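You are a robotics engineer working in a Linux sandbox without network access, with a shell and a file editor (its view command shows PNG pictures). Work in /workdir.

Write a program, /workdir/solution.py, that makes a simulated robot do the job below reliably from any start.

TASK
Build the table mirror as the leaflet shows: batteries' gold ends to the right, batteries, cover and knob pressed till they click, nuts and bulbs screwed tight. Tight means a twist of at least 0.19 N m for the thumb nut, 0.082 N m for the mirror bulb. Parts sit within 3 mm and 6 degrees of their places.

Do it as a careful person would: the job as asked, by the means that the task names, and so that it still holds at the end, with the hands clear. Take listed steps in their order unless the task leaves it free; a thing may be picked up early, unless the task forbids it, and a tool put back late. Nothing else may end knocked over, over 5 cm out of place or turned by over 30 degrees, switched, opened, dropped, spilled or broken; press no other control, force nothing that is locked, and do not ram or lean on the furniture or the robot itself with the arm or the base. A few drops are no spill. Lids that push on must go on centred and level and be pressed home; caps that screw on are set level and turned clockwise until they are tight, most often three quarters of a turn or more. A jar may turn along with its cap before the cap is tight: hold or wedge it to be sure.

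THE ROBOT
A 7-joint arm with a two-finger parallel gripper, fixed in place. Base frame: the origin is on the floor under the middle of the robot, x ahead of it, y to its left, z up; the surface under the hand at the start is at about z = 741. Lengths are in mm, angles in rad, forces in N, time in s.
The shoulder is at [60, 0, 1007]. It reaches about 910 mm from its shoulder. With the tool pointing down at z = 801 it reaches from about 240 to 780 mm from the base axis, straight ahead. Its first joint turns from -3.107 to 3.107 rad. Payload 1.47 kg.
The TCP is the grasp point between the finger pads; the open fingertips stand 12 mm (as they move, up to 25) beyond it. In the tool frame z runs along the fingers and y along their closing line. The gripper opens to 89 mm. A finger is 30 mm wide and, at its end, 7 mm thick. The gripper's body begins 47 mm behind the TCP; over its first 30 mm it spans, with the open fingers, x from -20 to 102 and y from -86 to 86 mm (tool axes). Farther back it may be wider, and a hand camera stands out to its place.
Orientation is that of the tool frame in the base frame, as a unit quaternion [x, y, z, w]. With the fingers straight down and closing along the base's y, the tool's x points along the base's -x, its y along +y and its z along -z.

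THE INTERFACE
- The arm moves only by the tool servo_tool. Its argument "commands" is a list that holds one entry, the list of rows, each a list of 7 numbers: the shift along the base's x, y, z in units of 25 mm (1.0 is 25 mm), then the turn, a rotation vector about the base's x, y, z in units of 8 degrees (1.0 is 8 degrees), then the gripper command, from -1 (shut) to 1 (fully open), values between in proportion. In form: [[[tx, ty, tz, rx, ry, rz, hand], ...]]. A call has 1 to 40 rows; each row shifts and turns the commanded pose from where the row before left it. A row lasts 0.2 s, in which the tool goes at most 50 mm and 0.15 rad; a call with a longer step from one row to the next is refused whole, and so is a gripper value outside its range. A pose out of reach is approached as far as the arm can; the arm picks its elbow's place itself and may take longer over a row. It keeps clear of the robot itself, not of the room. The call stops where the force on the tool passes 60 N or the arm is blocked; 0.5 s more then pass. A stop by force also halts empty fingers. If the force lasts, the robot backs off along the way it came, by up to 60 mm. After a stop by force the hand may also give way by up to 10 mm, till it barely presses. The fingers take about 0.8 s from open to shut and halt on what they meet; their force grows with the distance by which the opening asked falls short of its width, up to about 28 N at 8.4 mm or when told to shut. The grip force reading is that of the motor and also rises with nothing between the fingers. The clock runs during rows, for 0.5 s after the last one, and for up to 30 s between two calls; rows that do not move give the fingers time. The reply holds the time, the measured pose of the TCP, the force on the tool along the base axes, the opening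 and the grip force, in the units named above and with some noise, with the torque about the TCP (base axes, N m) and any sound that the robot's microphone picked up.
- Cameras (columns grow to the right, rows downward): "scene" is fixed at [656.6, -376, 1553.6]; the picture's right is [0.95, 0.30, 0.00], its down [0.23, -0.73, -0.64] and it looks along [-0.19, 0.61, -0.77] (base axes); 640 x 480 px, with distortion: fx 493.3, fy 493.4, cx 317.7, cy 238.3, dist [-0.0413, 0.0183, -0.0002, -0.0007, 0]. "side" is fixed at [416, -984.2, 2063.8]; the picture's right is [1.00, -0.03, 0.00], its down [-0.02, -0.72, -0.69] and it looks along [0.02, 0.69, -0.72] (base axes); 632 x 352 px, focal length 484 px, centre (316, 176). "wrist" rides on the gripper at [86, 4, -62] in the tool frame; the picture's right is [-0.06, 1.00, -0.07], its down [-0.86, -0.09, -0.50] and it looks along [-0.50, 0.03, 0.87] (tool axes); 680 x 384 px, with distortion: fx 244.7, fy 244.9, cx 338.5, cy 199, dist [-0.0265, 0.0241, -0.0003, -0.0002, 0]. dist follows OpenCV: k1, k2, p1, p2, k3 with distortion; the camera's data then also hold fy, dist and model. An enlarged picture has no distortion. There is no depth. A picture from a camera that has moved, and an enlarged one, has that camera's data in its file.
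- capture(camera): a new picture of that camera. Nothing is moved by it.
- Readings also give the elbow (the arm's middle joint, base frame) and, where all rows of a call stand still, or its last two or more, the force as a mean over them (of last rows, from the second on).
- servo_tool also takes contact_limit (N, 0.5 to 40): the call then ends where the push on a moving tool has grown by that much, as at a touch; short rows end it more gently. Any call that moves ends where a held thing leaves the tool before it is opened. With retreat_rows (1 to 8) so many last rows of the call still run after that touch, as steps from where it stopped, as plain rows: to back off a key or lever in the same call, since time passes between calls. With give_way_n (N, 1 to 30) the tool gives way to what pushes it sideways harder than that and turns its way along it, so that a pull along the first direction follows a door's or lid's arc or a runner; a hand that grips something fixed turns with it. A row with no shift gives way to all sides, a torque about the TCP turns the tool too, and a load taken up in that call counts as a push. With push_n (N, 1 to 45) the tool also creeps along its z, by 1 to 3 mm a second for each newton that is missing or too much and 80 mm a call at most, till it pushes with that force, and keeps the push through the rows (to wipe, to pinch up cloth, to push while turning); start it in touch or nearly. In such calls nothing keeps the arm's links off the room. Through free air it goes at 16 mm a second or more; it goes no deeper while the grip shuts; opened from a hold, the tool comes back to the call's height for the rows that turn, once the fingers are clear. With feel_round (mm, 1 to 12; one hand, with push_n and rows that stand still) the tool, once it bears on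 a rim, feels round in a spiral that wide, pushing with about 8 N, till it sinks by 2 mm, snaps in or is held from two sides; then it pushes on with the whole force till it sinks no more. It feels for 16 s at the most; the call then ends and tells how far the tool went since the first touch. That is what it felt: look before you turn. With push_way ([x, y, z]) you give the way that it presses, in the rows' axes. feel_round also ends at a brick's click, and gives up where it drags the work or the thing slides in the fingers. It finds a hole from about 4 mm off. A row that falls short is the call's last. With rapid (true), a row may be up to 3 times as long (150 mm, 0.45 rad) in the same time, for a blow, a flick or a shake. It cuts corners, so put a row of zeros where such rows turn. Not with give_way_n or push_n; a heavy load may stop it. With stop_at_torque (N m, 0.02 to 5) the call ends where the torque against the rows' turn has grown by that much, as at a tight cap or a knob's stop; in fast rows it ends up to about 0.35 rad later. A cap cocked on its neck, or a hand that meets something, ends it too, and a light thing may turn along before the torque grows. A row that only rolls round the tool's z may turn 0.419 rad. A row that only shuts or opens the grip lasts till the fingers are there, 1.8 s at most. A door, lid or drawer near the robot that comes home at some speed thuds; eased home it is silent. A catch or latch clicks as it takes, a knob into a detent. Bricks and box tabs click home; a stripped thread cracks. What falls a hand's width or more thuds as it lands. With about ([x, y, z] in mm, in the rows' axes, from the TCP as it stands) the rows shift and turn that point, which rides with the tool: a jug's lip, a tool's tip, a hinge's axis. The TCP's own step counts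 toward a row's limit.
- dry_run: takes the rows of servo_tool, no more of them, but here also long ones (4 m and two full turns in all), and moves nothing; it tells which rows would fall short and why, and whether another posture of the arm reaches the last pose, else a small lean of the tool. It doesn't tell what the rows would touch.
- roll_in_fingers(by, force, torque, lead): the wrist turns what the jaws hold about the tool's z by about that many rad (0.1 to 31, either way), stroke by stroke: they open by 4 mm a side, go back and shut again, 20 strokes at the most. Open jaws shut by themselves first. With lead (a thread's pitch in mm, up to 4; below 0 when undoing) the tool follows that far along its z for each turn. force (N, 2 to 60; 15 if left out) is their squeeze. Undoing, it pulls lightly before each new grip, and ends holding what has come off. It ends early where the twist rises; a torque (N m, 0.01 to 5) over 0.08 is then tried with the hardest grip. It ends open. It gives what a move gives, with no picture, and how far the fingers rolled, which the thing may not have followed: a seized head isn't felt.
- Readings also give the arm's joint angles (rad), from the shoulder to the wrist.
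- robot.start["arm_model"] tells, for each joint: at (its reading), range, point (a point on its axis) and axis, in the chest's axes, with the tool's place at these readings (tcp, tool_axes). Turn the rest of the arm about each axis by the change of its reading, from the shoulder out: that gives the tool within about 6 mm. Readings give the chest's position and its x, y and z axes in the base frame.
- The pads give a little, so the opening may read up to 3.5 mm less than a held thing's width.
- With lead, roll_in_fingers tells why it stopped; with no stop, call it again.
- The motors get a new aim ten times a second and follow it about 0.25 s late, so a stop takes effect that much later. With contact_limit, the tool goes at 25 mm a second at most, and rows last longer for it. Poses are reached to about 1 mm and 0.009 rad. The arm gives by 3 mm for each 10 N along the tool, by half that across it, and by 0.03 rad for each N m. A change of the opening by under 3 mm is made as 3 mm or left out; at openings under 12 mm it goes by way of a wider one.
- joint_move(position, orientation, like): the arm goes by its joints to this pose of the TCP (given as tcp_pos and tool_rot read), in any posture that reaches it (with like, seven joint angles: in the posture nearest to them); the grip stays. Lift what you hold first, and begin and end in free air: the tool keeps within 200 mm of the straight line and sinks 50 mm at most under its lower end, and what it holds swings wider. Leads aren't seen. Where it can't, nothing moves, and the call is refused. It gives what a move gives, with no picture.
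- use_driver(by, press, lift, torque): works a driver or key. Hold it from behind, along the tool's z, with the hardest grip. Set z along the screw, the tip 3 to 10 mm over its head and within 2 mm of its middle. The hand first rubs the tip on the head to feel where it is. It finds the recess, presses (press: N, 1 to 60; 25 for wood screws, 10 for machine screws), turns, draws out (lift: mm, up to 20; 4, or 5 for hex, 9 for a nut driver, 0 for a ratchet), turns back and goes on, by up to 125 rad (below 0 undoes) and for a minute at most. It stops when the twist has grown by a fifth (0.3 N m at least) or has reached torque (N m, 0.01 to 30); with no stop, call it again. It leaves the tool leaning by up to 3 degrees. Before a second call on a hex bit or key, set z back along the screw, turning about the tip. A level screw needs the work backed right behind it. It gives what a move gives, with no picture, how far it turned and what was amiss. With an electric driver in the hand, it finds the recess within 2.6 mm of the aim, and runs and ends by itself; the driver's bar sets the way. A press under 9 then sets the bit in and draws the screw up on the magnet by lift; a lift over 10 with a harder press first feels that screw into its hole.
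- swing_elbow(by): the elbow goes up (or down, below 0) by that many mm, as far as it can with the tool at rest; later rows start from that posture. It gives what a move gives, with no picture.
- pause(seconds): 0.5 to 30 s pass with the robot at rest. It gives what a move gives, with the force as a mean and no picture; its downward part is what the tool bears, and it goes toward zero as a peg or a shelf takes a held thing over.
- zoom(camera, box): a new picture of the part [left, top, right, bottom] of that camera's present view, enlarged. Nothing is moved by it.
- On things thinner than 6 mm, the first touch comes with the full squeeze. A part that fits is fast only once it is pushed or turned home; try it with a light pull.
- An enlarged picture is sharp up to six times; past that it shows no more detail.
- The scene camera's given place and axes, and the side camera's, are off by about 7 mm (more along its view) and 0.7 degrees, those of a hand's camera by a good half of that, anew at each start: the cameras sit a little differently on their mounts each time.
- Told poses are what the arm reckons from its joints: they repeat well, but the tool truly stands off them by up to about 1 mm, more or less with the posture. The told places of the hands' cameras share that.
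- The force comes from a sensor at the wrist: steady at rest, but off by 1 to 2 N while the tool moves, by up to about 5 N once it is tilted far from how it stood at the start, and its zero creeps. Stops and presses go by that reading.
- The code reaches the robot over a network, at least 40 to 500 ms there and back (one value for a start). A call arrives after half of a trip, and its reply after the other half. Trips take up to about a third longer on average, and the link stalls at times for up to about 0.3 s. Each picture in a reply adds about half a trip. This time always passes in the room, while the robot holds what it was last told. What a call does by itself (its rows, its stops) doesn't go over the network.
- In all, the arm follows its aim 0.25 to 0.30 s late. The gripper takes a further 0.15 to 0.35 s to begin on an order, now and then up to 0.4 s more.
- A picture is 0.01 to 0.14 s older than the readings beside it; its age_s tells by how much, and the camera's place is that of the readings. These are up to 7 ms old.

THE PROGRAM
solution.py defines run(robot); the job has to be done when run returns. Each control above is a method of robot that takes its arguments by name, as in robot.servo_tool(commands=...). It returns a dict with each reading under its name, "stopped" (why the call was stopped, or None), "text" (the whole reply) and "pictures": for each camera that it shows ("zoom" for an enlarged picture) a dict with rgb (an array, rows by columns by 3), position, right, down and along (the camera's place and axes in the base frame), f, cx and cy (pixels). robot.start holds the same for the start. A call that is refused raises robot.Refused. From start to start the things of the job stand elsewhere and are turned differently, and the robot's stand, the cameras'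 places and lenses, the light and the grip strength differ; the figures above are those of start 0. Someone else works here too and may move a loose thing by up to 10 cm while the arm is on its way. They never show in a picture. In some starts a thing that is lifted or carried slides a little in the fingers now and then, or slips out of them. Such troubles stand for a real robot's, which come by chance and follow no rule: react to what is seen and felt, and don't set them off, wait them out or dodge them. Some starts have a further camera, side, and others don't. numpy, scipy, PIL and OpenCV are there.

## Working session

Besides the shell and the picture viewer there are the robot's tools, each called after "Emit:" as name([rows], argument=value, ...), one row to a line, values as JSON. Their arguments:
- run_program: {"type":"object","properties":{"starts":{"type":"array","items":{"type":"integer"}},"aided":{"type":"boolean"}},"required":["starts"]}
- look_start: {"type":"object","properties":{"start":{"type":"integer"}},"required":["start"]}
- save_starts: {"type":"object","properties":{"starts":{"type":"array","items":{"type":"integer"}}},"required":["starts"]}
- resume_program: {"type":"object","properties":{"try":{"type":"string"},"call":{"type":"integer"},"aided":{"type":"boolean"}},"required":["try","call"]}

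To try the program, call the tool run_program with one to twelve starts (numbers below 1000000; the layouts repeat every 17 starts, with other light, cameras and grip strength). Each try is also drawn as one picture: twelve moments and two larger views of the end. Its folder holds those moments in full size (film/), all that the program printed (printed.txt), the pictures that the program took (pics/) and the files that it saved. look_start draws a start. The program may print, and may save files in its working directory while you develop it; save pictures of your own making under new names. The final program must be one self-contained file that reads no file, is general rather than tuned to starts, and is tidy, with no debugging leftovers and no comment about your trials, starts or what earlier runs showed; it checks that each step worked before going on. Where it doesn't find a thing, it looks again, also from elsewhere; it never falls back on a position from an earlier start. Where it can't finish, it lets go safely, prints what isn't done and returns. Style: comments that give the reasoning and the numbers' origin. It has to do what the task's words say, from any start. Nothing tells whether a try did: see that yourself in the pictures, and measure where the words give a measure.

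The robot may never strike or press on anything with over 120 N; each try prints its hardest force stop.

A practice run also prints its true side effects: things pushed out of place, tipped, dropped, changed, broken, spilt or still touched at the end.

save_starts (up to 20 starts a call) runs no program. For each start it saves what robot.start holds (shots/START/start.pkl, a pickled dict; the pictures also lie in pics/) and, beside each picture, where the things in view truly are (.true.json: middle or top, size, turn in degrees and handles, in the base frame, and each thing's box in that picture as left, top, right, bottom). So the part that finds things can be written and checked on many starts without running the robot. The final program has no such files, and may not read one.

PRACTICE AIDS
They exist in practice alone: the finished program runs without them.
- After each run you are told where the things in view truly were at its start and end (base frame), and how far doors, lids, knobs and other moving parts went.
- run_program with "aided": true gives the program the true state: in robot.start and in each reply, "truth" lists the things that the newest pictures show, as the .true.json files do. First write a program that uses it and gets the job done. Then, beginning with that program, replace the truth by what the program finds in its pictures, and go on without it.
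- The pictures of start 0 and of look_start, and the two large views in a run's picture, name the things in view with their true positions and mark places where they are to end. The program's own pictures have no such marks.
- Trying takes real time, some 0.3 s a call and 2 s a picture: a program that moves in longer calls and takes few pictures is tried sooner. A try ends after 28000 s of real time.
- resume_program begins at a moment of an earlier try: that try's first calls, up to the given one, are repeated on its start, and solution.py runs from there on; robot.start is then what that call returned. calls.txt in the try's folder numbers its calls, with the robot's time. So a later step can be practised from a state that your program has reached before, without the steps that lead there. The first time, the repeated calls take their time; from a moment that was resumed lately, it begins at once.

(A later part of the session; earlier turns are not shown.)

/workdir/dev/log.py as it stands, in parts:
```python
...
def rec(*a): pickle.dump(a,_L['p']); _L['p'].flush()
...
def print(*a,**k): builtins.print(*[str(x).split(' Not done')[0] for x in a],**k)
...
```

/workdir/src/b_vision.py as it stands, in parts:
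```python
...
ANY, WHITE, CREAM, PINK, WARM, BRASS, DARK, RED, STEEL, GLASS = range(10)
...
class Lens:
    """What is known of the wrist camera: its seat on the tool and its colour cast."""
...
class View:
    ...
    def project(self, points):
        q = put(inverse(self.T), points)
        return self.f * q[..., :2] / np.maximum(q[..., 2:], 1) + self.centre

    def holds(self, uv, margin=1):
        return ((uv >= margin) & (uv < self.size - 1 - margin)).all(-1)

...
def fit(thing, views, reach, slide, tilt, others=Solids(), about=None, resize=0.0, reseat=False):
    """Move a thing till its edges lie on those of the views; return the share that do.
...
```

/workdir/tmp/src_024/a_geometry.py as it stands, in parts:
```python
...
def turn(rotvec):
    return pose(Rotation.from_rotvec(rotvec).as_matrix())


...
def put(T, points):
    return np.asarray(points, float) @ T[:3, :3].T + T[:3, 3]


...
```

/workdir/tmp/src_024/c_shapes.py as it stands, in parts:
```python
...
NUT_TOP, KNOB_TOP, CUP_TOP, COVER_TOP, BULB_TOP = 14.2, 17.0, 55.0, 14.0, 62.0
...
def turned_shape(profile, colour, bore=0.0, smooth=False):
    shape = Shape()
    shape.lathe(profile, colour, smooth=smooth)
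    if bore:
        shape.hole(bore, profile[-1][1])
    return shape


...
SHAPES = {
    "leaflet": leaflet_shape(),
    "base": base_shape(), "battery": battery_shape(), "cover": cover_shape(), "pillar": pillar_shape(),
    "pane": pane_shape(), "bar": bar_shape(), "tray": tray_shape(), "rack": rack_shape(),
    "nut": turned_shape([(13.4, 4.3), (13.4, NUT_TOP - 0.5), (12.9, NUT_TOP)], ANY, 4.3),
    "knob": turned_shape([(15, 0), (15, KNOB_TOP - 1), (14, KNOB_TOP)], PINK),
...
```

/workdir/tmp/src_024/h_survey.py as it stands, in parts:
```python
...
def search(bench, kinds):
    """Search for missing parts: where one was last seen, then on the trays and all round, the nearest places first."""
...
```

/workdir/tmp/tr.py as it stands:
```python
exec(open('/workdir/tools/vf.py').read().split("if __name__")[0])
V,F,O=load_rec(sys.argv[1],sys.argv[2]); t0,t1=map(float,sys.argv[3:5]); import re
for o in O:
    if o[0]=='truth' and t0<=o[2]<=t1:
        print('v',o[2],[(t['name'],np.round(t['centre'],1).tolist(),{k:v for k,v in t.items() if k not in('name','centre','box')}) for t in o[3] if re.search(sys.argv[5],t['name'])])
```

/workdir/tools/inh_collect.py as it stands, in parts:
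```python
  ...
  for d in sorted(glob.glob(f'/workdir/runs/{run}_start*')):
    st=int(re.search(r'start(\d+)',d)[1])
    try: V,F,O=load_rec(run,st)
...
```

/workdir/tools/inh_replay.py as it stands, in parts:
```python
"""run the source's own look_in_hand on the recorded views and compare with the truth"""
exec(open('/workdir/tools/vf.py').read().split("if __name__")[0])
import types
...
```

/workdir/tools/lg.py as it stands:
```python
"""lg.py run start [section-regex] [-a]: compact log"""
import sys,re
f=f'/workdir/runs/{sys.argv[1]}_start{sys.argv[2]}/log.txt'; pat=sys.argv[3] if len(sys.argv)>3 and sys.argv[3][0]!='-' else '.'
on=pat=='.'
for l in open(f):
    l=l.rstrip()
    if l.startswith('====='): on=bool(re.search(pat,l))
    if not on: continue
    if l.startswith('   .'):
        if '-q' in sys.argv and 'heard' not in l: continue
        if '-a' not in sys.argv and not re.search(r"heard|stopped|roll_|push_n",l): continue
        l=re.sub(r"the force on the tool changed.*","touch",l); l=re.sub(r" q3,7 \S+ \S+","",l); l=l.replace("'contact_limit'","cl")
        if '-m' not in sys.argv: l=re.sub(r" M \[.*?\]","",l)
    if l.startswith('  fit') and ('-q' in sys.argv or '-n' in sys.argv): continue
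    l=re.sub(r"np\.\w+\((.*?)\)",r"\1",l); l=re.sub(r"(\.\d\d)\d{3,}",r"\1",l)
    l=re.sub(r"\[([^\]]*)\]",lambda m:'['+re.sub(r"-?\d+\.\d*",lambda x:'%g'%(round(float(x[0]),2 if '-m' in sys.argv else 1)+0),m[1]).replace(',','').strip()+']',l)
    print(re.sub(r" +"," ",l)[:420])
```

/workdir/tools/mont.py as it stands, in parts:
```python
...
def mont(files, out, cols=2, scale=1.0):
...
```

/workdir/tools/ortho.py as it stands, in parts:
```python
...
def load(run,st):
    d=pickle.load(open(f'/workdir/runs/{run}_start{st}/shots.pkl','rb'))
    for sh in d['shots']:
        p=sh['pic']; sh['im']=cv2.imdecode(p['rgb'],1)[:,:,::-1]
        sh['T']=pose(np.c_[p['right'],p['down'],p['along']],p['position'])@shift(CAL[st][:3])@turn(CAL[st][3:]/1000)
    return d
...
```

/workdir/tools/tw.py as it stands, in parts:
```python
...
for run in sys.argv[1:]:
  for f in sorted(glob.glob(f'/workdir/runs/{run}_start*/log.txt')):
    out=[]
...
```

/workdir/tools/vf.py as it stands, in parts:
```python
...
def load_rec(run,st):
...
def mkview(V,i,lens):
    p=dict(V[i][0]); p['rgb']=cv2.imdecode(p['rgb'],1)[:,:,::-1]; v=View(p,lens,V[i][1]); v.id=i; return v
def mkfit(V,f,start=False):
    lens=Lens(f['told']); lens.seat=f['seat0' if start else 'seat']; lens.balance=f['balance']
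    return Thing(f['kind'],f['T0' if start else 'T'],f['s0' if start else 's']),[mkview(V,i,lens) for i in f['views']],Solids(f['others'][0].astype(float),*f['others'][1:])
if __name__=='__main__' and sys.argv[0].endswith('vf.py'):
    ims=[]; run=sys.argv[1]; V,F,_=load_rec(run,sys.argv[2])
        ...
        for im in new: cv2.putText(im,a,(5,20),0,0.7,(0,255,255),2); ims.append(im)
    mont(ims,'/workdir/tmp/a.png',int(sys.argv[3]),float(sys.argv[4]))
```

View /workdir/start0/pics/000_side.png

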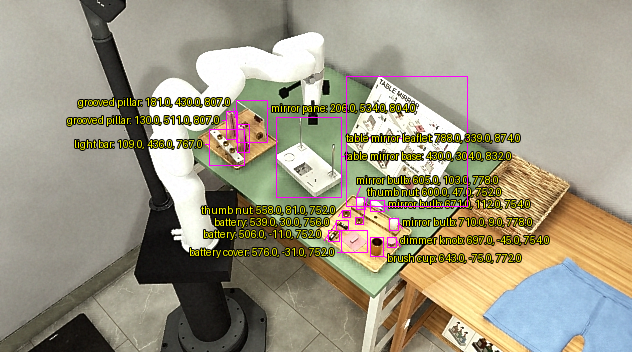

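```bash
cd /workdir && cat tools/build.py dev/goon.py; cat src/a_geometry.py src/e_finding.py; cat tools/leaf.py | head -40
```

```text
"""build.py [dev files...]: concatenates src/[a-y]_*.py (+ dev hooks) into solution.py"""
import glob,sys
parts=[open(f).read().strip('\n') for f in sorted(glob.glob('/workdir/src/[0a-y]_*.py'))]
parts+=[open('/workdir/dev/'+f+'.py').read() for f in sys.argv[1:]]
s='\n\n\n'.join(parts)+'\n'
s=s.replace('"""\n\n\nimport','"""\n\nimport')
compile(s,'solution.py','exec'); open('/workdir/solution.py','w').write(s); print(len(s.splitlines()),'lines')
_insist=insist
def insist(B,tries,step,*a):
    try: _insist(B,min(tries,5),step,*a)
    except Setback as e:
        if not a or a[0].kind not in('bulb','cup','nut','battery'): raise
        note('GAVEUP',a[0].name); builtins.print('gave up',a[0].name)
import contextlib
import functools
import itertools
from collections import namedtuple

import cv2
import numpy as np
from scipy.spatial import cKDTree
from scipy.spatial.transform import Rotation

# ---------------------------------------------------------------------------
# Geometry. Poses are 4 x 4 matrices; lengths are in mm and angles in rad.
# ---------------------------------------------------------------------------

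X, Y, Z = np.eye(3)


def unit(v):
    v = np.asarray(v, float)
    return v / np.maximum(np.linalg.norm(v, axis=-1, keepdims=True), 1e-12)


def wrap(angle):
    return (angle + np.pi) % (2 * np.pi) - np.pi


def heading(v):
    return float(np.arctan2(v[1], v[0]))


def level(angle):
    """The horizontal unit vector with this heading."""
    return np.array([np.cos(angle), np.sin(angle), 0.0])


def pose(axes=np.eye(3), at=(0, 0, 0)):
    T = np.eye(4)
    T[:3, :3], T[:3, 3] = axes, at
    return T


def shift(by):
    return pose(at=by)


def raised(T, by):
    return shift(by * Z) @ T


def turn(rotvec):
    return pose(Rotation.from_rotvec(rotvec).as_matrix())


def frame(z, x, at=(0, 0, 0)):
    """The pose with this z axis whose x axis is as near as can be to x."""
    z = unit(z)
    y = unit(np.cross(z, x))
    return pose(np.c_[np.cross(y, z), y, z], at)


def inverse(T):
    return np.linalg.inv(T)


def put(T, points):
    return np.asarray(points, float) @ T[:3, :3].T + T[:3, 3]


def turn_between(A, B):
    """The rotation vector, in the base's axes, that takes pose A to pose B."""
    return Rotation.from_matrix(B[:3, :3] @ A[:3, :3].T).as_rotvec()


def angle_between(a, b):
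    return float(np.arccos(np.clip(unit(a) @ unit(b), -1, 1)))


def gap(A, B):
    return float(np.linalg.norm(A[:3, 3] - B[:3, 3]))


class Solids:
    """A set of boxes and cylinders (axis z), for clearances and sight lines."""

    def __init__(self, poses=(), halves=(), rounds=()):
        self.T = np.reshape(poses, (-1, 4, 4))
        self.half = np.reshape(halves, (-1, 3)).astype(float)
        self.round = np.array(rounds, bool)

    @staticmethod
    def box(xs, ys, zs):
        span = np.array([xs, ys, zs], float)
        return Solids(shift(span.mean(1)), np.ptp(span, axis=1) / 2, [False])

    @staticmethod
    def cylinder(radius, zs, at=(0, 0)):
        return Solids(shift([*at, np.mean(zs)]), [radius, radius, np.ptp(zs) / 2], [True])

    def __add__(self, other):
        return Solids(np.r_[self.T, other.T], np.r_[self.half, other.half], np.r_[self.round, other.round])

    def __getitem__(self, which):
        return Solids(self.T[which], self.half[which], self.round[which])

    def placed(self, T, scale=1.0):
        scaled = self.T.copy()
        scaled[:, :3, 3] *= scale
        return Solids(T @ scaled, self.half * scale, self.round)

    def near(self, point, reach):
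        return self[self.distances([point])[:, 0] < reach]

    def _local(self, points):
        return (np.asarray(points, float)[None] - self.T[:, None, :3, 3]) @ self.T[:, :3, :3]

    def distances(self, points):
        q = np.abs(self._local(points))
        q[self.round, :, 0] = np.hypot(q[self.round, :, 0], q[self.round, :, 1])
        q[self.round, :, 1] = 0
        q -= self.half[:, None]
        return np.linalg.norm(np.maximum(q, 0), axis=2) + np.minimum(q.max(2), 0)

    def distance(self, points):
        """Signed distance from each point to the nearest solid."""
        return self.distances(points).min(0, initial=1e3)

    def hide(self, eye, points, grow):
        """Which points lie behind a solid, as seen from eye, if the solids are larger by grow."""
        o = self._local([eye])
        d = self._local(points) - o + 1e-9
        half = np.maximum(self.half + grow, 1e-3)[:, None]
        a, b = (-half - o) / d, (half - o) / d
        enter, leave = np.minimum(a, b).max(2), np.maximum(a, b).min(2)
        o, d, radius = o[self.round, :, :2], d[self.round, :, :2], half[self.round, :, 0]
        dd, od = (d * d).sum(2), (o * d).sum(2)
        root = np.sqrt(np.maximum(od ** 2 - dd * ((o * o).sum(2) - radius ** 2), 0))
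        enter[self.round] = np.maximum(enter[self.round], (-od - root) / dd)
        leave[self.round] = np.minimum(leave[self.round], (-od + root) / dd)
        return ((enter < leave) & (enter < 1) & (enter > 0)).any(0)

    def skin(self, step):
        """Points on the surfaces, about step apart."""
        parts = []
        for T, half, is_round in zip(self.T, self.half, self.round):
            ticks = [np.linspace(-1, 1, int(np.ceil(2 * h / step)) + 1) for h in half]
            q = np.stack(np.meshgrid(*ticks), -1).reshape(-1, 3)
            q = q[np.abs(q).max(1) == 1]
            if is_round:
                q[:, :2] = unit(q[:, :2]) * np.abs(q[:, :2]).max(1, keepdims=True)
            parts.append(put(T, q * half))
        return np.concatenate(parts)


class Hull:
    """Points on solids that move with the tool, to measure their room."""

    def __init__(self, solids):
        self.centres, self.radii = solids.T[:, :3, 3], np.linalg.norm(solids.half, axis=1)
        steps = np.maximum(self.radii / 8, 3)
        self.skins = [solids[[k]].skin(step) for k, step in enumerate(steps)]
        self.allowance = steps - 3      # large solids have fewer points and are given more room for it

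    def clearance(self, T, obstacles, enough):
        """The least distance to the obstacles at tool pose T, if it is less than enough."""
        close = obstacles.distances(put(T, self.centres)) - self.radii - self.allowance < enough
        return min([enough] + [obstacles[close[:, k]].distance(put(T, self.skins[k])).min() - self.allowance[k]
                               for k in np.flatnonzero(close.any(0))])
# ---------------------------------------------------------------------------
# Finding things: colours give guesses, and the fit of the edges tells which are right.
# ---------------------------------------------------------------------------

SEEN = 0.6                    # a thing that is there shows about 0.8 of its edges, a wrong guess about 0.4
GLIMPSED = 0.42               # a pale bulb over the white base, or half hidden by the fingers, shows down to 0.5
LYING = turn(np.pi / 2 * Y)
FACES = {"battery": [LYING], "bulb": [np.eye(4), LYING], "cup": [np.eye(4), LYING],
         "pillar": [np.eye(4)] + [LYING @ turn(k * np.pi / 2 * Z) for k in range(4)]}
# What to look for from above, where that differs from the model: the pane's upright ends tell where it stops.
SIGNS = {"leaflet": leaflet_shape(140), "base": Shape(), "pane": pane_shape(end_marks=range(34, 120, 12))}
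SIGNS["base"].block((-130, 130), (-70, 70), (0, DECK), WHITE)


def rests(kind, scale):
    """The poses in which a thing can rest on the plane z = 0, with its middle over the origin."""
    shape = SHAPES[kind]
    return [shift(-scale * np.r_[put(T, shape.middle)[:2], put(T, shape.skin)[:, 2].min()]) @ T
            for T in FACES.get(kind, [np.eye(4)])]


def fit_resting(bench, thing, views, reach, height=3.0, resize=0.0):
    """Fit a thing that rests on something: one that stands is upright, one that lies may slope."""
    about = frame(Z, thing.T[:3, 2 if thing.lying else 0], thing.middle)
    if not thing.lying:
        thing.T = about @ shift(-thing.scale * thing.shape.middle)
    tilt = (0, 0.1, 0.15) if thing.lying else (0, 0, 0.15)
    return fit(thing, views, reach, (reach, reach, height), tilt, bench.obstacles(thing), about, resize=resize)


class Layers:
    """Views laid on horizontal squares round centre. Only what is at a square's height coincides on it."""

    def __init__(self, views, centre, radius, cell):
        self.views, self.centre, self.cell = views, centre, cell
        ticks = np.arange(-radius, radius + 1, cell)
        self.grid = centre * [1, 1, 0] + ticks[:, None, None] * X + ticks[None, :, None] * Y
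        self.pictures = []          # not a number where they show the hand
        for view in views:
            uv = np.stack(np.meshgrid(*[np.linspace(0, n - 1, n // 8) for n in view.size]), -1)
            hand = view.hand().hide(view.eye, view.on_plane(uv, centre[2]).reshape(-1, 3), 2).reshape(uv.shape[:2])
            self.pictures.append(view.rgb * view.lens.balance)
            self.pictures[-1][cv2.resize(np.float32(hand), view.size) > 0] = np.nan
        self.edge_maps = {}

    def _lay(self, pictures, height):
        last, seen = len(self.grid) - 1, []
        corners = np.array([[0, 0], [0, last], [last, 0], [last, last]])
        for view, picture in zip(self.views, pictures):
            q = put(inverse(view.T), self.grid[corners[:, 1], corners[:, 0]] + height * Z)
            warp = cv2.getPerspectiveTransform(np.float32(view.f * q[:, :2] / q[:, 2:] + view.centre), np.float32(corners))
            seen.append(cv2.warpPerspective(picture, warp, (last + 1, last + 1), borderValue=(np.nan,) * 3))
        return np.array(seen)

    @staticmethod
    def _mean(seen):
        return np.nansum(seen, 0) / np.float32(np.isfinite(seen).sum(0) + 0.2)

    def colours(self, colour):
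        """A function of the height: how well each place has the colour, in the mean of the views and at the least."""
        matches = [np.float32(likeness(picture, colour)) for picture in self.pictures]

        @functools.cache
        def at(height):
            seen = self._lay(matches, height)
            return self._mean(seen), np.nan_to_num(np.fmin.reduce(seen), nan=0.5)
        return at

    def edges(self, height):
        """Each place's edge: its strength, up to 1, times the cosine and the sine of twice its normal's heading."""
        if height not in self.edge_maps:
            x, y = np.gradient(np.sqrt(self._lay(self.pictures, height) + 8), axis=(1, 2))
            xx, xy, yy = (np.einsum("...k,...k", a, b) for a, b in ((x, x), (x, y), (y, y)))
            size = xx + yy + 0.5        # grain and noise stay under 0.5
            self.edge_maps[height] = self._mean((xx - yy) / size), self._mean(2 * xy / size)
        return self.edge_maps[height]

    def probes(self, points, table):
        """For each point of a thing: its height, the thing's places that keep it on the square, and where it is then."""
        def window(by):
            return slice(max(by, 0), len(self.grid) + min(by, 0))

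        for i, j, k in np.rint(points / self.cell).astype(int):
            yield table + k * self.cell, (window(-i), window(-j)), (window(i), window(j))


def guesses(bench, kind, layers):
    """Poses, the likeliest first, where the kind's colours fill its outline and end there, and a part's edges show."""
    shape, scale = SIGNS.get(kind, SHAPES[kind]), 1.0 if kind == "leaflet" else bench.scale
    cell, colours, found = layers.cell, functools.cache(layers.colours), []
    # Parts may lie on the table, a tray, its ribs, the rack, one another or the base. They score 0.5 to 0.9.
    floors, least = ((1, 6, 12, 18, DECK), 0.33) if kind in KIT else ((0,), 0.15)
    for face, rest in enumerate(rests(kind, scale)):
        rows = shape.edges(put(inverse(rest), 3000 * Z) / scale, shape.radius / 6)
        coloured, half_span = rows[:, 9] != ANY, np.hypot(*put(rest, rows[:, :3] * scale).T[:2]).max()
        yaws = np.arange(0, 2 * np.pi / (len(symmetries(kind)) if rest[2, 2] > 0.5 else 1), 2 * cell / half_span)
        for yaw, floor in itertools.product(yaws, floors):
            if kind == "leaflet" and level(yaw + np.pi / 2) @ bench.outward(layers.centre) < 0.2:
                continue        # it faces the robot
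            score, T = np.zeros(layers.grid.shape[:2], np.float32), raised(turn(yaw * Z), floor * scale) @ rest
            points, outward = put(T, rows[:, :3] * scale), unit(rows[:, 6:9] @ T[:3, :3].T * [1, 1, 0])
            for outside, by in enumerate((-cell, 1.3 * cell)):
                probes = layers.probes((points + by * outward)[coloured], bench.table)
                for colour, (height, here, there) in zip(rows[coloured, 9], probes):
                    score[here] += np.float32((1 - 2 * outside) / coloured.sum()) * colours(colour)(height)[outside][there]
            if kind in KIT:
                for (x, y, _), (height, here, there) in zip(outward, layers.probes(points, bench.table)):
                    for share, layer in zip((x * x - y * y, 2 * x * y), layers.edges(height)):
                        score[here] += np.float32(share / len(points)) * layer[there]
                score /= 1 + coloured.any()
            for i, j in np.argwhere((score > least) & (score == cv2.dilate(score, np.ones((9, 9))))):
                found.append((score[i, j], face, yaw, shift(layers.grid[i, j] + bench.table * Z) @ T))
    kept = []
    for _, face, yaw, T in sorted(found, key=lambda guess: -guess[0]):
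        thing = Thing(kind, T, scale)
        if all(face != f or abs(wrap(yaw - a)) > 1.2 or np.hypot(*(thing.middle - p)[:2]) > 6 * cell for f, a, p in kept):
            kept.append((face, yaw, thing.middle))
            yield thing


def find(bench, kind, count, layers, resize=0.0, least=SEEN):
    """Add up to count things of this kind to the bench; return them."""
    def new(thing):
        return all(other.solids().distance([thing.middle])[0] > 0
                   and (other.kind not in KIT and kind in KIT or np.linalg.norm(other.middle - thing.middle) > 5 * layers.cell)
                   for other in bench.things)

    tried, found = list(itertools.islice(filter(new, guesses(bench, kind, layers)), 4 + 4 * count)), []
    for thing in tried:
        thing.share = fit_resting(bench, thing, layers.views, 2.5 * layers.cell, 3 if kind in KIT else 0.5, resize)
    for thing in sorted(tried, key=lambda thing: -thing.share):
        if thing.share > least and new(thing) and len(found) < count:
            found.append(thing)
            bench.things.append(thing)
    return found
import cv2, json, numpy as np
d='runs/002_start0/pics/'
def K(n):
    j=json.load(open(d+'%03d_zoom.json'%n)); return np.array([[j['f'],0,j['cx']],[0,j['f'],j['cy']],[0,0,1]])
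src=np.float32([[363,12],[616,277],[381,464],[216,197]])
W,H=1800,1260
Hm=cv2.getPerspectiveTransform(src,np.float32([[0,0],[W,0],[W,H],[0,H]]))
out=cv2.warpPerspective(cv2.imread(d+'001_zoom.png'),Hm,(W,H),flags=cv2.INTER_CUBIC)
for n in range(2,8):
    M=Hm@K(1)@np.linalg.inv(K(n)); im=cv2.imread(d+'%03d_zoom.png'%n)
    o=cv2.warpPerspective(im,M,(W,H),flags=cv2.INTER_CUBIC); m=cv2.warpPerspective(np.ones(im.shape[:2],np.uint8),M,(W,H),flags=cv2.INTER_NEAREST)
    m=cv2.erode(m,np.ones((7,7)))
    out[m>0]=o[m>0]
cv2.imwrite('tmp/leaf.png',out)
```

```bash
cd /workdir && cat > tmp/lf.py <<'E'
exec(open('/workdir/tools/vf.py').read().split("if __name__")[0])
import re
ims={}
for run in ('024','022','019','016'):
  for d in sorted(glob.glob(f'/workdir/runs/{run}_start*')):
    st=int(re.search(r'start(\d+)',d)[1])
    if st%17 in ims: continue
    V,F,O=load_rec(run,st); S=[o for o in O if o[0]=='state']
    if not S: continue
    s=S[0][2]; L=[t for t in s['things'] if t[0]=='leaflet']
    if not L: continue
    lens=Lens(s['told']); lens.seat=s['seat']; T=L[0][1]@turn(1.10*X)
    u,v=np.meshgrid(np.linspace(-215,215,400),np.linspace(305,-5,280)); P=put(T,np.stack([u,v,0*u],-1)); best=None
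    for i in list(V)[:40]:
        vw=mkview(V,i,lens); uv=vw.project(P); sc=vw.holds(uv).mean()
        if best is None or sc>best[0]: best=(sc,cv2.remap(cv2.imdecode(V[i][0]['rgb'],1),np.float32(uv),None,cv2.INTER_CUBIC))
    im=best[1]; cv2.putText(im,f'{st} (L{st%17})',(250,18),0,0.55,(0,0,255),2); ims[st%17]=im
print(sorted(ims)); mont([ims[k] for k in sorted(ims)],'/workdir/tmp/a.png',5,1)
E
timeout 500 python3 tmp/lf.py
```

```text
[0, 1, 2, 3, 4, 5, 6, 7, 8, 9, 10, 11, 12, 13, 14, 15, 16]
```

View /workdir/tmp/a.png

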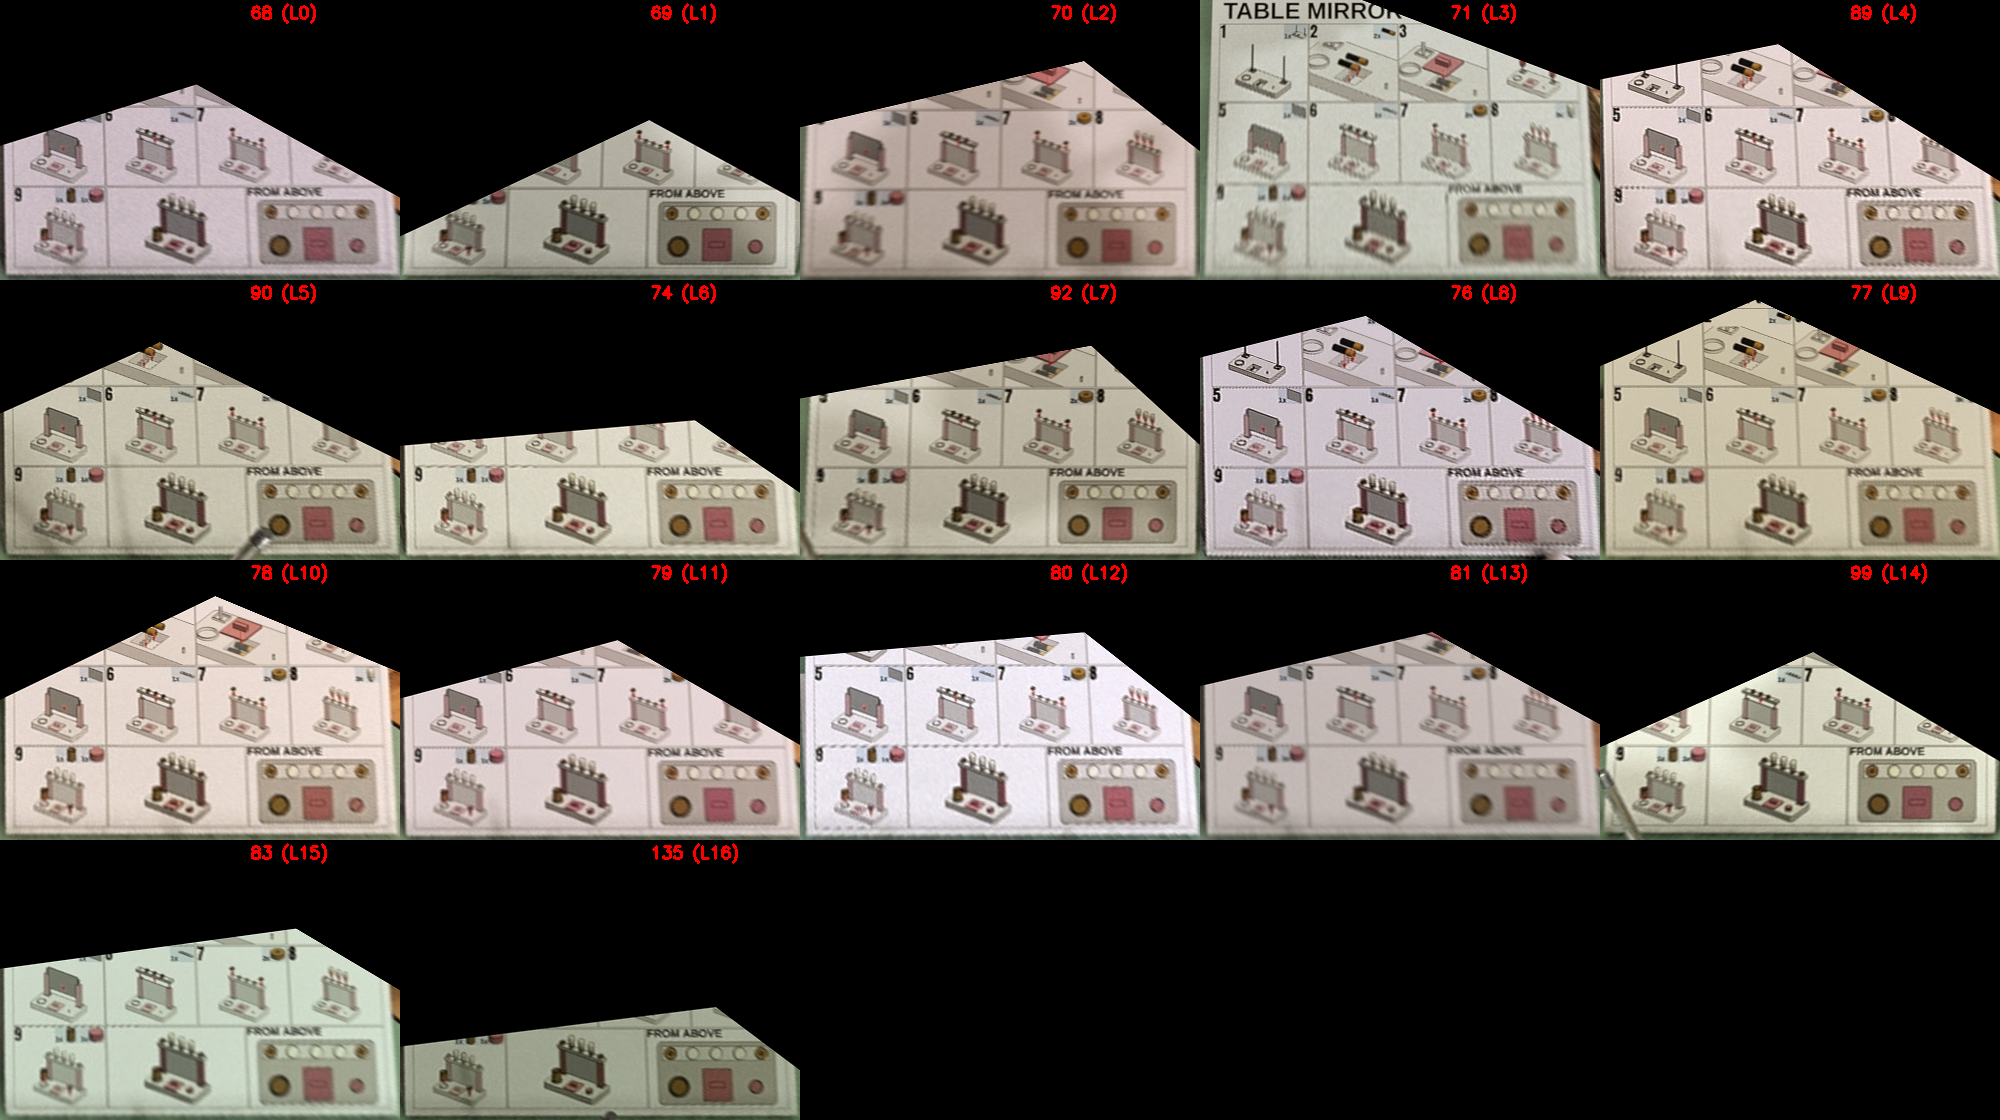

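View /workdir/tmp/leaf.png

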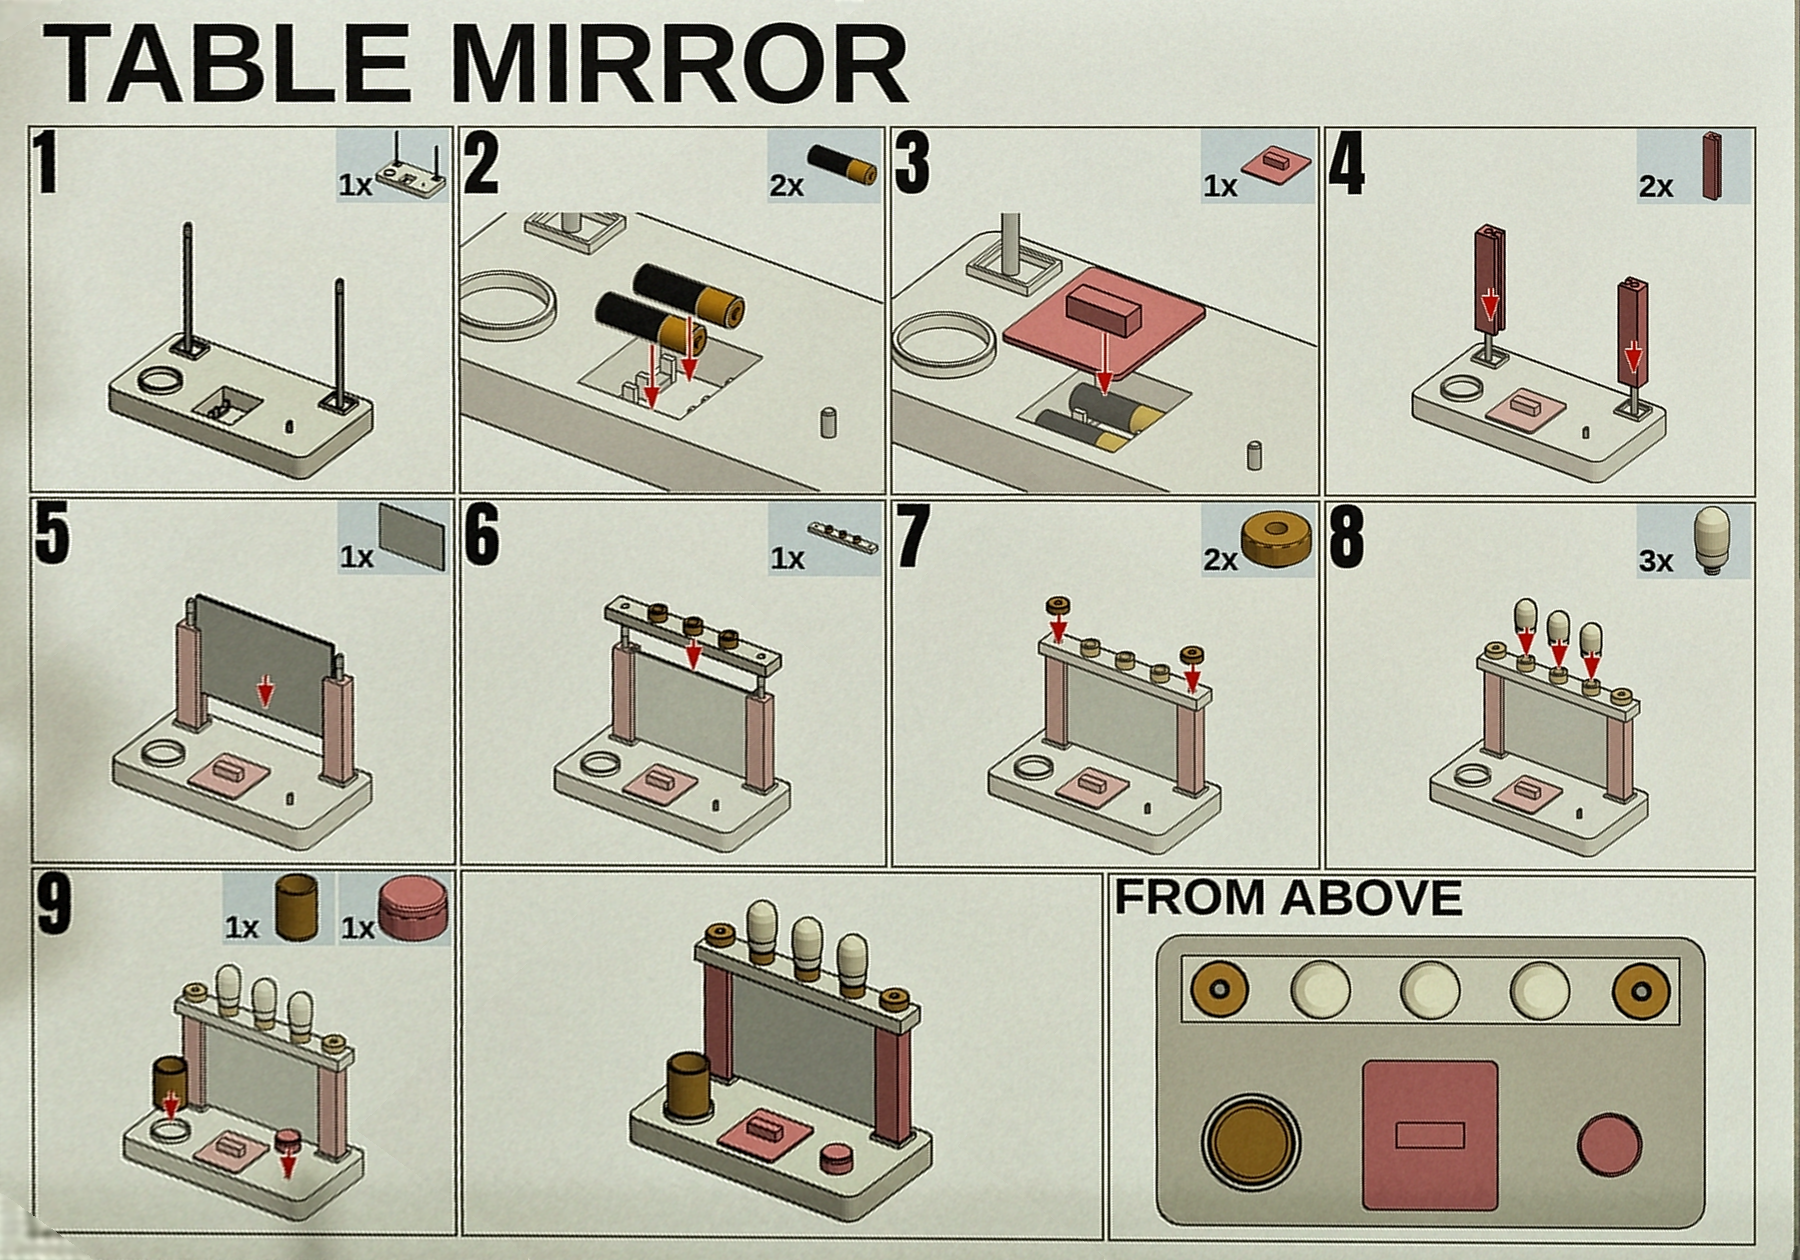

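```bash
cd /workdir && python3 tools/lg.py 022 64 'cup' -n | cut -c1-170 | head -70; python3 tmp/tr.py 022 64 0 5000 'cup' | grep -v "\[\]" | sed 's/.size.: \[[^]]*\], //' | awk '{k=$0; sub(/^v [0-9]+ /,"",k); if(k!=p) print; p=k}' | cut -c1-150 | head -40
```

```text
===== mount cup t 2449.0
 > inspect cup t 2449.0
 > offset cup cup t 2453.1
 < offset [512.9 -26.7 0] cpu 0.0
 > plan_move cup t 2453.1
 < plan_move ('cost 0.36 g0.00 w42 open 54 part 48 tilt 10 10', array([2.4 0 30.4])) cpu 0.8
 > take cup t 2453.1
 . 2468.3 servo 10 [416.9 -488.7 914.8] err [0 0 0] F [2.4 0.3 2.4] w 18.0 1.6 stopped in row 4: the held thing left the tool; the commanded pose is now the measured one
SETBACK in mount : stopped in row 4: the held thing left the tool; the commanded pose is now the measured one
 > recover t 2468.3
 > track_base t 2471.4
 < track_base (True, array([466.8 -64.4 732]), -90.21) cpu 0.1
===== mount cup t 2471.4
 > scan t 2471.4
 > find cup t 2484.4
 < find [array([ 468 -482 758])] cpu 1.9
 > inspect cup t 2484.4
 > find bulb t 2491.3
 < find [] cpu 2.4
 > inspect cup t 2491.3
 > offset cup cup t 2498.2
 < offset [515.8 -7 89.8] cpu 0.0
 > plan_move cup t 2498.2
 < plan_move ('cost 1.55 g0.25 w42 open 54 part 48 tilt 45 45', array([5.7 0 30])) cpu 0.3
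 > take cup t 2498.2
 > look_in_hand t 2522.5
 < look_in_hand (array([5 -0.2 19.6]), array([-40.6 0.6 -40.4])) cpu 0.0
 > track_base t 2522.5
 < track_base (True, array([468.1 -62.8 732]), -90.20) cpu 0.1
 > look_in_hand t 2525.7
 < look_in_hand (array([5 0 19.5]), array([-40.5 0.5 -40.5])) cpu 0.0
 > track_base t 2525.7
 < track_base (True, array([469.4 -63.6 732]), -90.88) cpu 0.1
 > lower cup t 2525.7
 . 2529.7 servo 8 {cl: 6} [438.4 36.6 818] err [0 0 0] F [3.3 0.4 4.6] w 41.6 27.5 stopped in row 6: touch
 > look_in_hand t 2529.7
 < look_in_hand (array([5.5 0 19.1]), array([-40.4 0.5 -40.6])) cpu 0.0
 . 2535.1 servo 3 {'push_n': 6, 'push_way': [0 0 -1], 'feel_round': 3} [437.5 34 810.8] err [0 0 0] F [3 0.4 8.3] w 41.6 26.6 the tool went since the first touch: [-0.5 -
 . 2536.2 servo 2 {cl: 6} [437.8 34 810.8] err [0 0 0] F [3 0.4 4.4] w 41.6 27.2 stopped in row 2: touch
 < lower (True, array([-82.8 -29.8 30.5])) cpu 0.0
 > check_seat cup cup t 2539.7
 > track_base t 2542.9
 < track_base (True, array([469.2 -63.3 732]), -90.84) cpu 0.1
 > offset cup cup t 2542.9
 < offset [1 -0.7 1.3] cpu 0.0
v 0 [('brush cup', [417.0, -486.0, 766.0], {'yaw': -169.0, 'tilt': 0, 'foot_top_z': [737.0, 795.0]})]
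v 915 [('brush cup', [469.0, -481.0, 758.0], {'yaw': 80.0, 'tilt': 90, 'foot_top_z': [729.0, 787.0]})]
v 938 [('brush cup', [438.0, 8.0, 984.0], {'yaw': 137.0, 'tilt': 179, 'foot_top_z': [955.0, 1013.0]})]
v 941 [('brush cup', [439.0, 9.0, 824.0], {'yaw': 137.0, 'tilt': 180, 'foot_top_z': [795.0, 853.0]})]
v 944 [('brush cup', [439.0, 28.0, 801.0], {'yaw': 136.0, 'tilt': 179, 'foot_top_z': [771.0, 830.0]})]
v 945 [('brush cup', [439.0, 26.0, 793.0], {'yaw': 136.0, 'tilt': 180, 'foot_top_z': [764.0, 822.0]})]
```

```bash
cd /workdir && cat > tmp/wr.py <<'E'
import pickle,glob,re
for d in sorted(glob.glob('/workdir/runs/01[469]_start*')+glob.glob('/workdir/runs/02[24]_start*')):
    last={}
    with open(d+'/rec.pkl','rb') as p:
        while True:
            try: o=pickle.load(p)
            except Exception: break
            if o[0]=='truth':
                for n in {t['name'] for t in o[3]}: last[n]=[t['tilt'] for t in o[3] if t['name']==n]
    bad={n:v for n,v in last.items() if max(v)>120}
    slips=[]; cur=''
    for l in open(d+'/log.txt'):
        if l.startswith('====='): cur=l[12:].split(' t ')[0]
        if l.startswith('SETBACK') and re.search('left the tool|slipped out',l): slips.append(cur)
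    if bad or slips: print(d.split('/')[-1],'slips',slips,'upside down at the end',bad)
E
python3 tmp/wr.py; grep "fit .* cup" runs/022_start64/log.txt | tail -14 | cut -c1-120; python3 tools/vf.py 022 64 3 0.7 v933 v935 v937 v938 v944 v947
```

```text
014_start12 slips ['light bar', 'middle bulb', 'right bulb', 'right bulb', 'right bulb'] upside down at the end {}
014_start4 slips ['right nut'] upside down at the end {}
014_start6 slips ['left bulb', 'left bulb', 'middle bulb', 'middle bulb', 'right bulb'] upside down at the end {'battery': [172, 112]}
019_start55 slips ['front battery', 'left nut'] upside down at the end {}
019_start58 slips [] upside down at the end {'battery': [11, 127]}
019_start66 slips ['cover', 'light bar', 'left nut'] upside down at the end {}
022_start64 slips ['cup'] upside down at the end {'brush cup': [180]}
024_start77 slips ['cup'] upside down at the end {}
024_start90 slips ['right bulb'] upside down at the end {}
  fit 1094 cup v914+1 r 2.5 share 0.99 at [ 416.39 -487.51  767.27] moved [-0.25 -0.24 -0.12] turn [0.   0.   4.84] 
  fit 1095 cup v910+3 r 1.5 share 1.00 at [ 416.52 -487.28  767.18] moved [-0.12 -0.02 -0.21] turn [ 0.    0.   -1.16] 
  fit 1097 cup v917+12 r 5.0 share 0.94 at [ 468.39 -482.17  757.9 ] moved [ 0.16 -0.75 -1.36] turn [ 0.14  1.   -1.6 ] 
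  fit 1098 cup v917+12 r 5.0 share 0.85 at [ 468.1  -482.09  757.82] moved [-0.13 -0.67 -1.44] turn [0.17 0.92 0.98] 
  fit 1099 cup v929+2 r 6 share 0.94 at [ 468.54 -482.7   758.83] moved [ 0.15 -0.54  0.93] turn [-0.14 -0.81 -0.23] 
  fit 1100 cup v929+2 r 6 share 0.99 at [ 467.81 -482.48  757.72] moved [-0.58 -0.31 -0.18] turn [ 0.2   1.21 -0.19] 
  fit 1111 cup v933+2 r 6 share 0.99 at [ 467.81 -482.16  757.71] moved [-0.01  0.32 -0.01] turn [-0.   -0.01  0.  ] 
  fit 1112 cup v933+2 r 6 share 0.94 at [ 468.57 -482.41  758.96] moved [0.75 0.06 1.25] turn [ 0.07  0.41 -0.04] 
  fit 1115 cup v937+1 r 2.5 share 0.99 at [ 467.77 -481.88  757.49] moved [-0.04  0.28 -0.22] turn [ 0.16  0.96 -0.18] 
  fit 1116 cup v933+3 r 1.5 share 0.99 at [ 467.89 -482.08  756.97] moved [ 0.08  0.07 -0.73] turn [ 0.02  0.1  -0.08] 
  fit 1117 cup v938+1 r 2.65 share 0.97 at [438.94   5.89 983.81] moved [-0.23  0.38 -0.28] turn [0.02 0.64 0.46] 
  fit 1119 cup v941+1 r 2.65 share 0.97 at [439.75   6.66 823.82] moved [0.16 0.1  0.06] turn [-0.13 -0.2  -0.13] 
  fit 1121 cup v944+1 r 2.65 share 0.96 at [440.03  26.62 800.47] moved [-0.07  0.57 -0.13] turn [-0.17 -0.03 -0.  ] 
  fit 1123 cup v947+1 r 4 share 0.75 at [439.12  26.28 793.41] moved [ 0.12 -0.28 -0.65] turn [-1.12 -0.64 -0.1 ] 
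```

View /workdir/tmp/a.png

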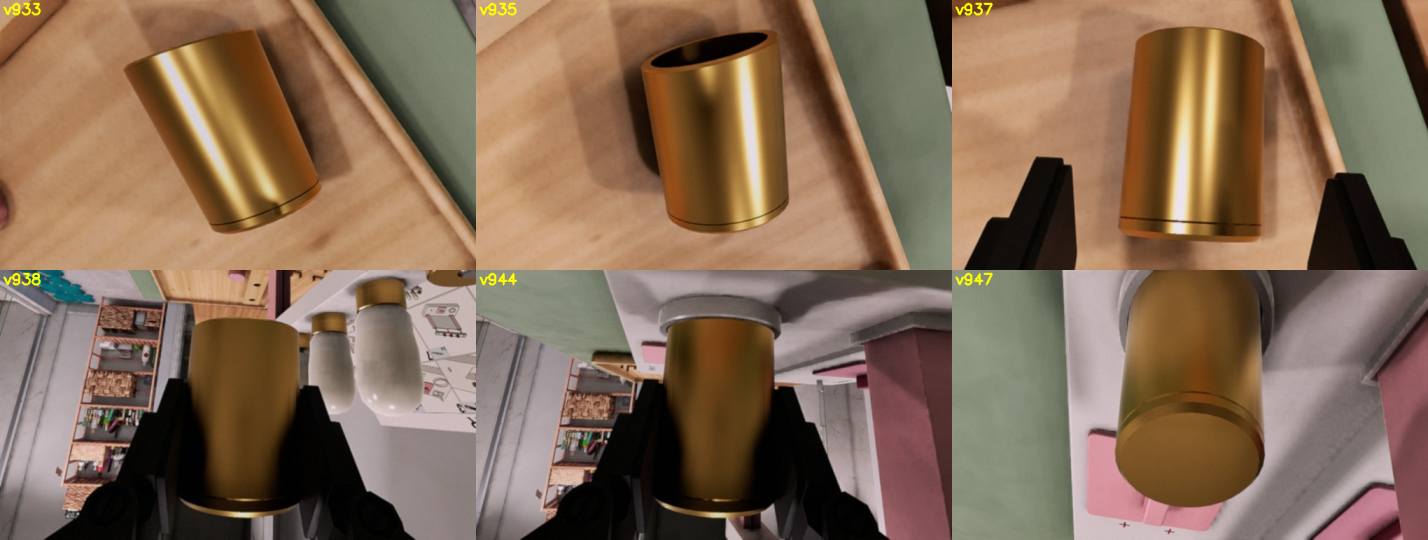

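```bash
cd /workdir && cat > tmp/cup.py <<'E'
exec(open('/workdir/tools/vf.py').read().split("if __name__")[0])
V,F,O=load_rec('022',64)
def cup(groove,chamfer):
    s=turned_shape([(19.9, chamfer), (19.9, CUP_TOP - 0.5), (19.4, CUP_TOP)], ANY, 16.8)
    if groove: s.rings.append((groove*Z,19.9,(1,0),(0,1),ANY,True))
    return s
for chamfer in (1,2):
  for groove in (0,3,3.5,4,4.5,5):
    SHAPES['cup']=cup(groove,chamfer); r=[]
    for k in (1099,1100,1112,1111,1095,1123):
        t,vs,o=mkfit(V,F[k],True); f=F[k]; r.append(fit(t,vs,*f['args'],o,f['about'],**f['k']))
    print(chamfer,groove,'right/wrong, right/wrong, standing, seated upside down',np.array(r))
E
OMP_NUM_THREADS=1 python3 tmp/cup.py; for d in runs/02[24]_start*; do awk '/===== mount cup/{c=1} /===== mount knob/{c=0} c' $d/log.txt | grep "fit .* cup" | tail -1 | grep -o "share [0-9.]*" ; done | tr '\n' ' '; python3 tools/lg.py 024 77 cup -n | grep "offset \[\|SETB" | cut -c1-120
```

```text
1 0 right/wrong, right/wrong, standing, seated upside down [0.95 0.99 0.95 0.99 1.   0.77]
1 3 right/wrong, right/wrong, standing, seated upside down [0.97 0.89 0.97 0.86 1.   0.77]
1 3.5 right/wrong, right/wrong, standing, seated upside down [0.98 0.84 0.97 0.84 0.99 0.77]
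1 4 right/wrong, right/wrong, standing, seated upside down [0.97 0.84 0.95 0.86 0.99 0.78]
1 4.5 right/wrong, right/wrong, standing, seated upside down [0.97 0.86 0.97 0.86 0.98 0.78]
1 5 right/wrong, right/wrong, standing, seated upside down [0.96 0.84 0.96 0.85 0.98 0.78]
2 0 right/wrong, right/wrong, standing, seated upside down [0.98 0.99 0.98 0.99 1.   0.78]
2 3 right/wrong, right/wrong, standing, seated upside down [0.88 0.93 0.93 0.93 1.   0.78]
2 3.5 right/wrong, right/wrong, standing, seated upside down [0.94 0.85 0.94 0.84 1.   0.79]
2 4 right/wrong, right/wrong, standing, seated upside down [0.97 0.83 0.97 0.84 0.99 0.79]
2 4.5 right/wrong, right/wrong, standing, seated upside down [0.98 0.85 0.97 0.86 0.99 0.78]
2 5 right/wrong, right/wrong, standing, seated upside down [0.98 0.85 0.98 0.86 0.98 0.79]
share 0.75 share 0.94 share 0.99 share 0.96 share 0.96 share 0.99 share 0.96 share 0.99 share 0.94 share 0.94 share 0.96 share 0.96 share 0.93 share 0.99 share 0.97 share 0.92 share 0.99 share 0.98 share 0.93 share 0.96 share 0.96  < offset [500.9 -26.3 0] cpu 0.0
SETBACK in mount : stopped in row 4: the held thing left the tool; the commanded pose is now the measured one
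 < offset [494.9 -26.3 0] cpu 0.0
 < offset [0.7 0.2 0.5] cpu 0.0
```

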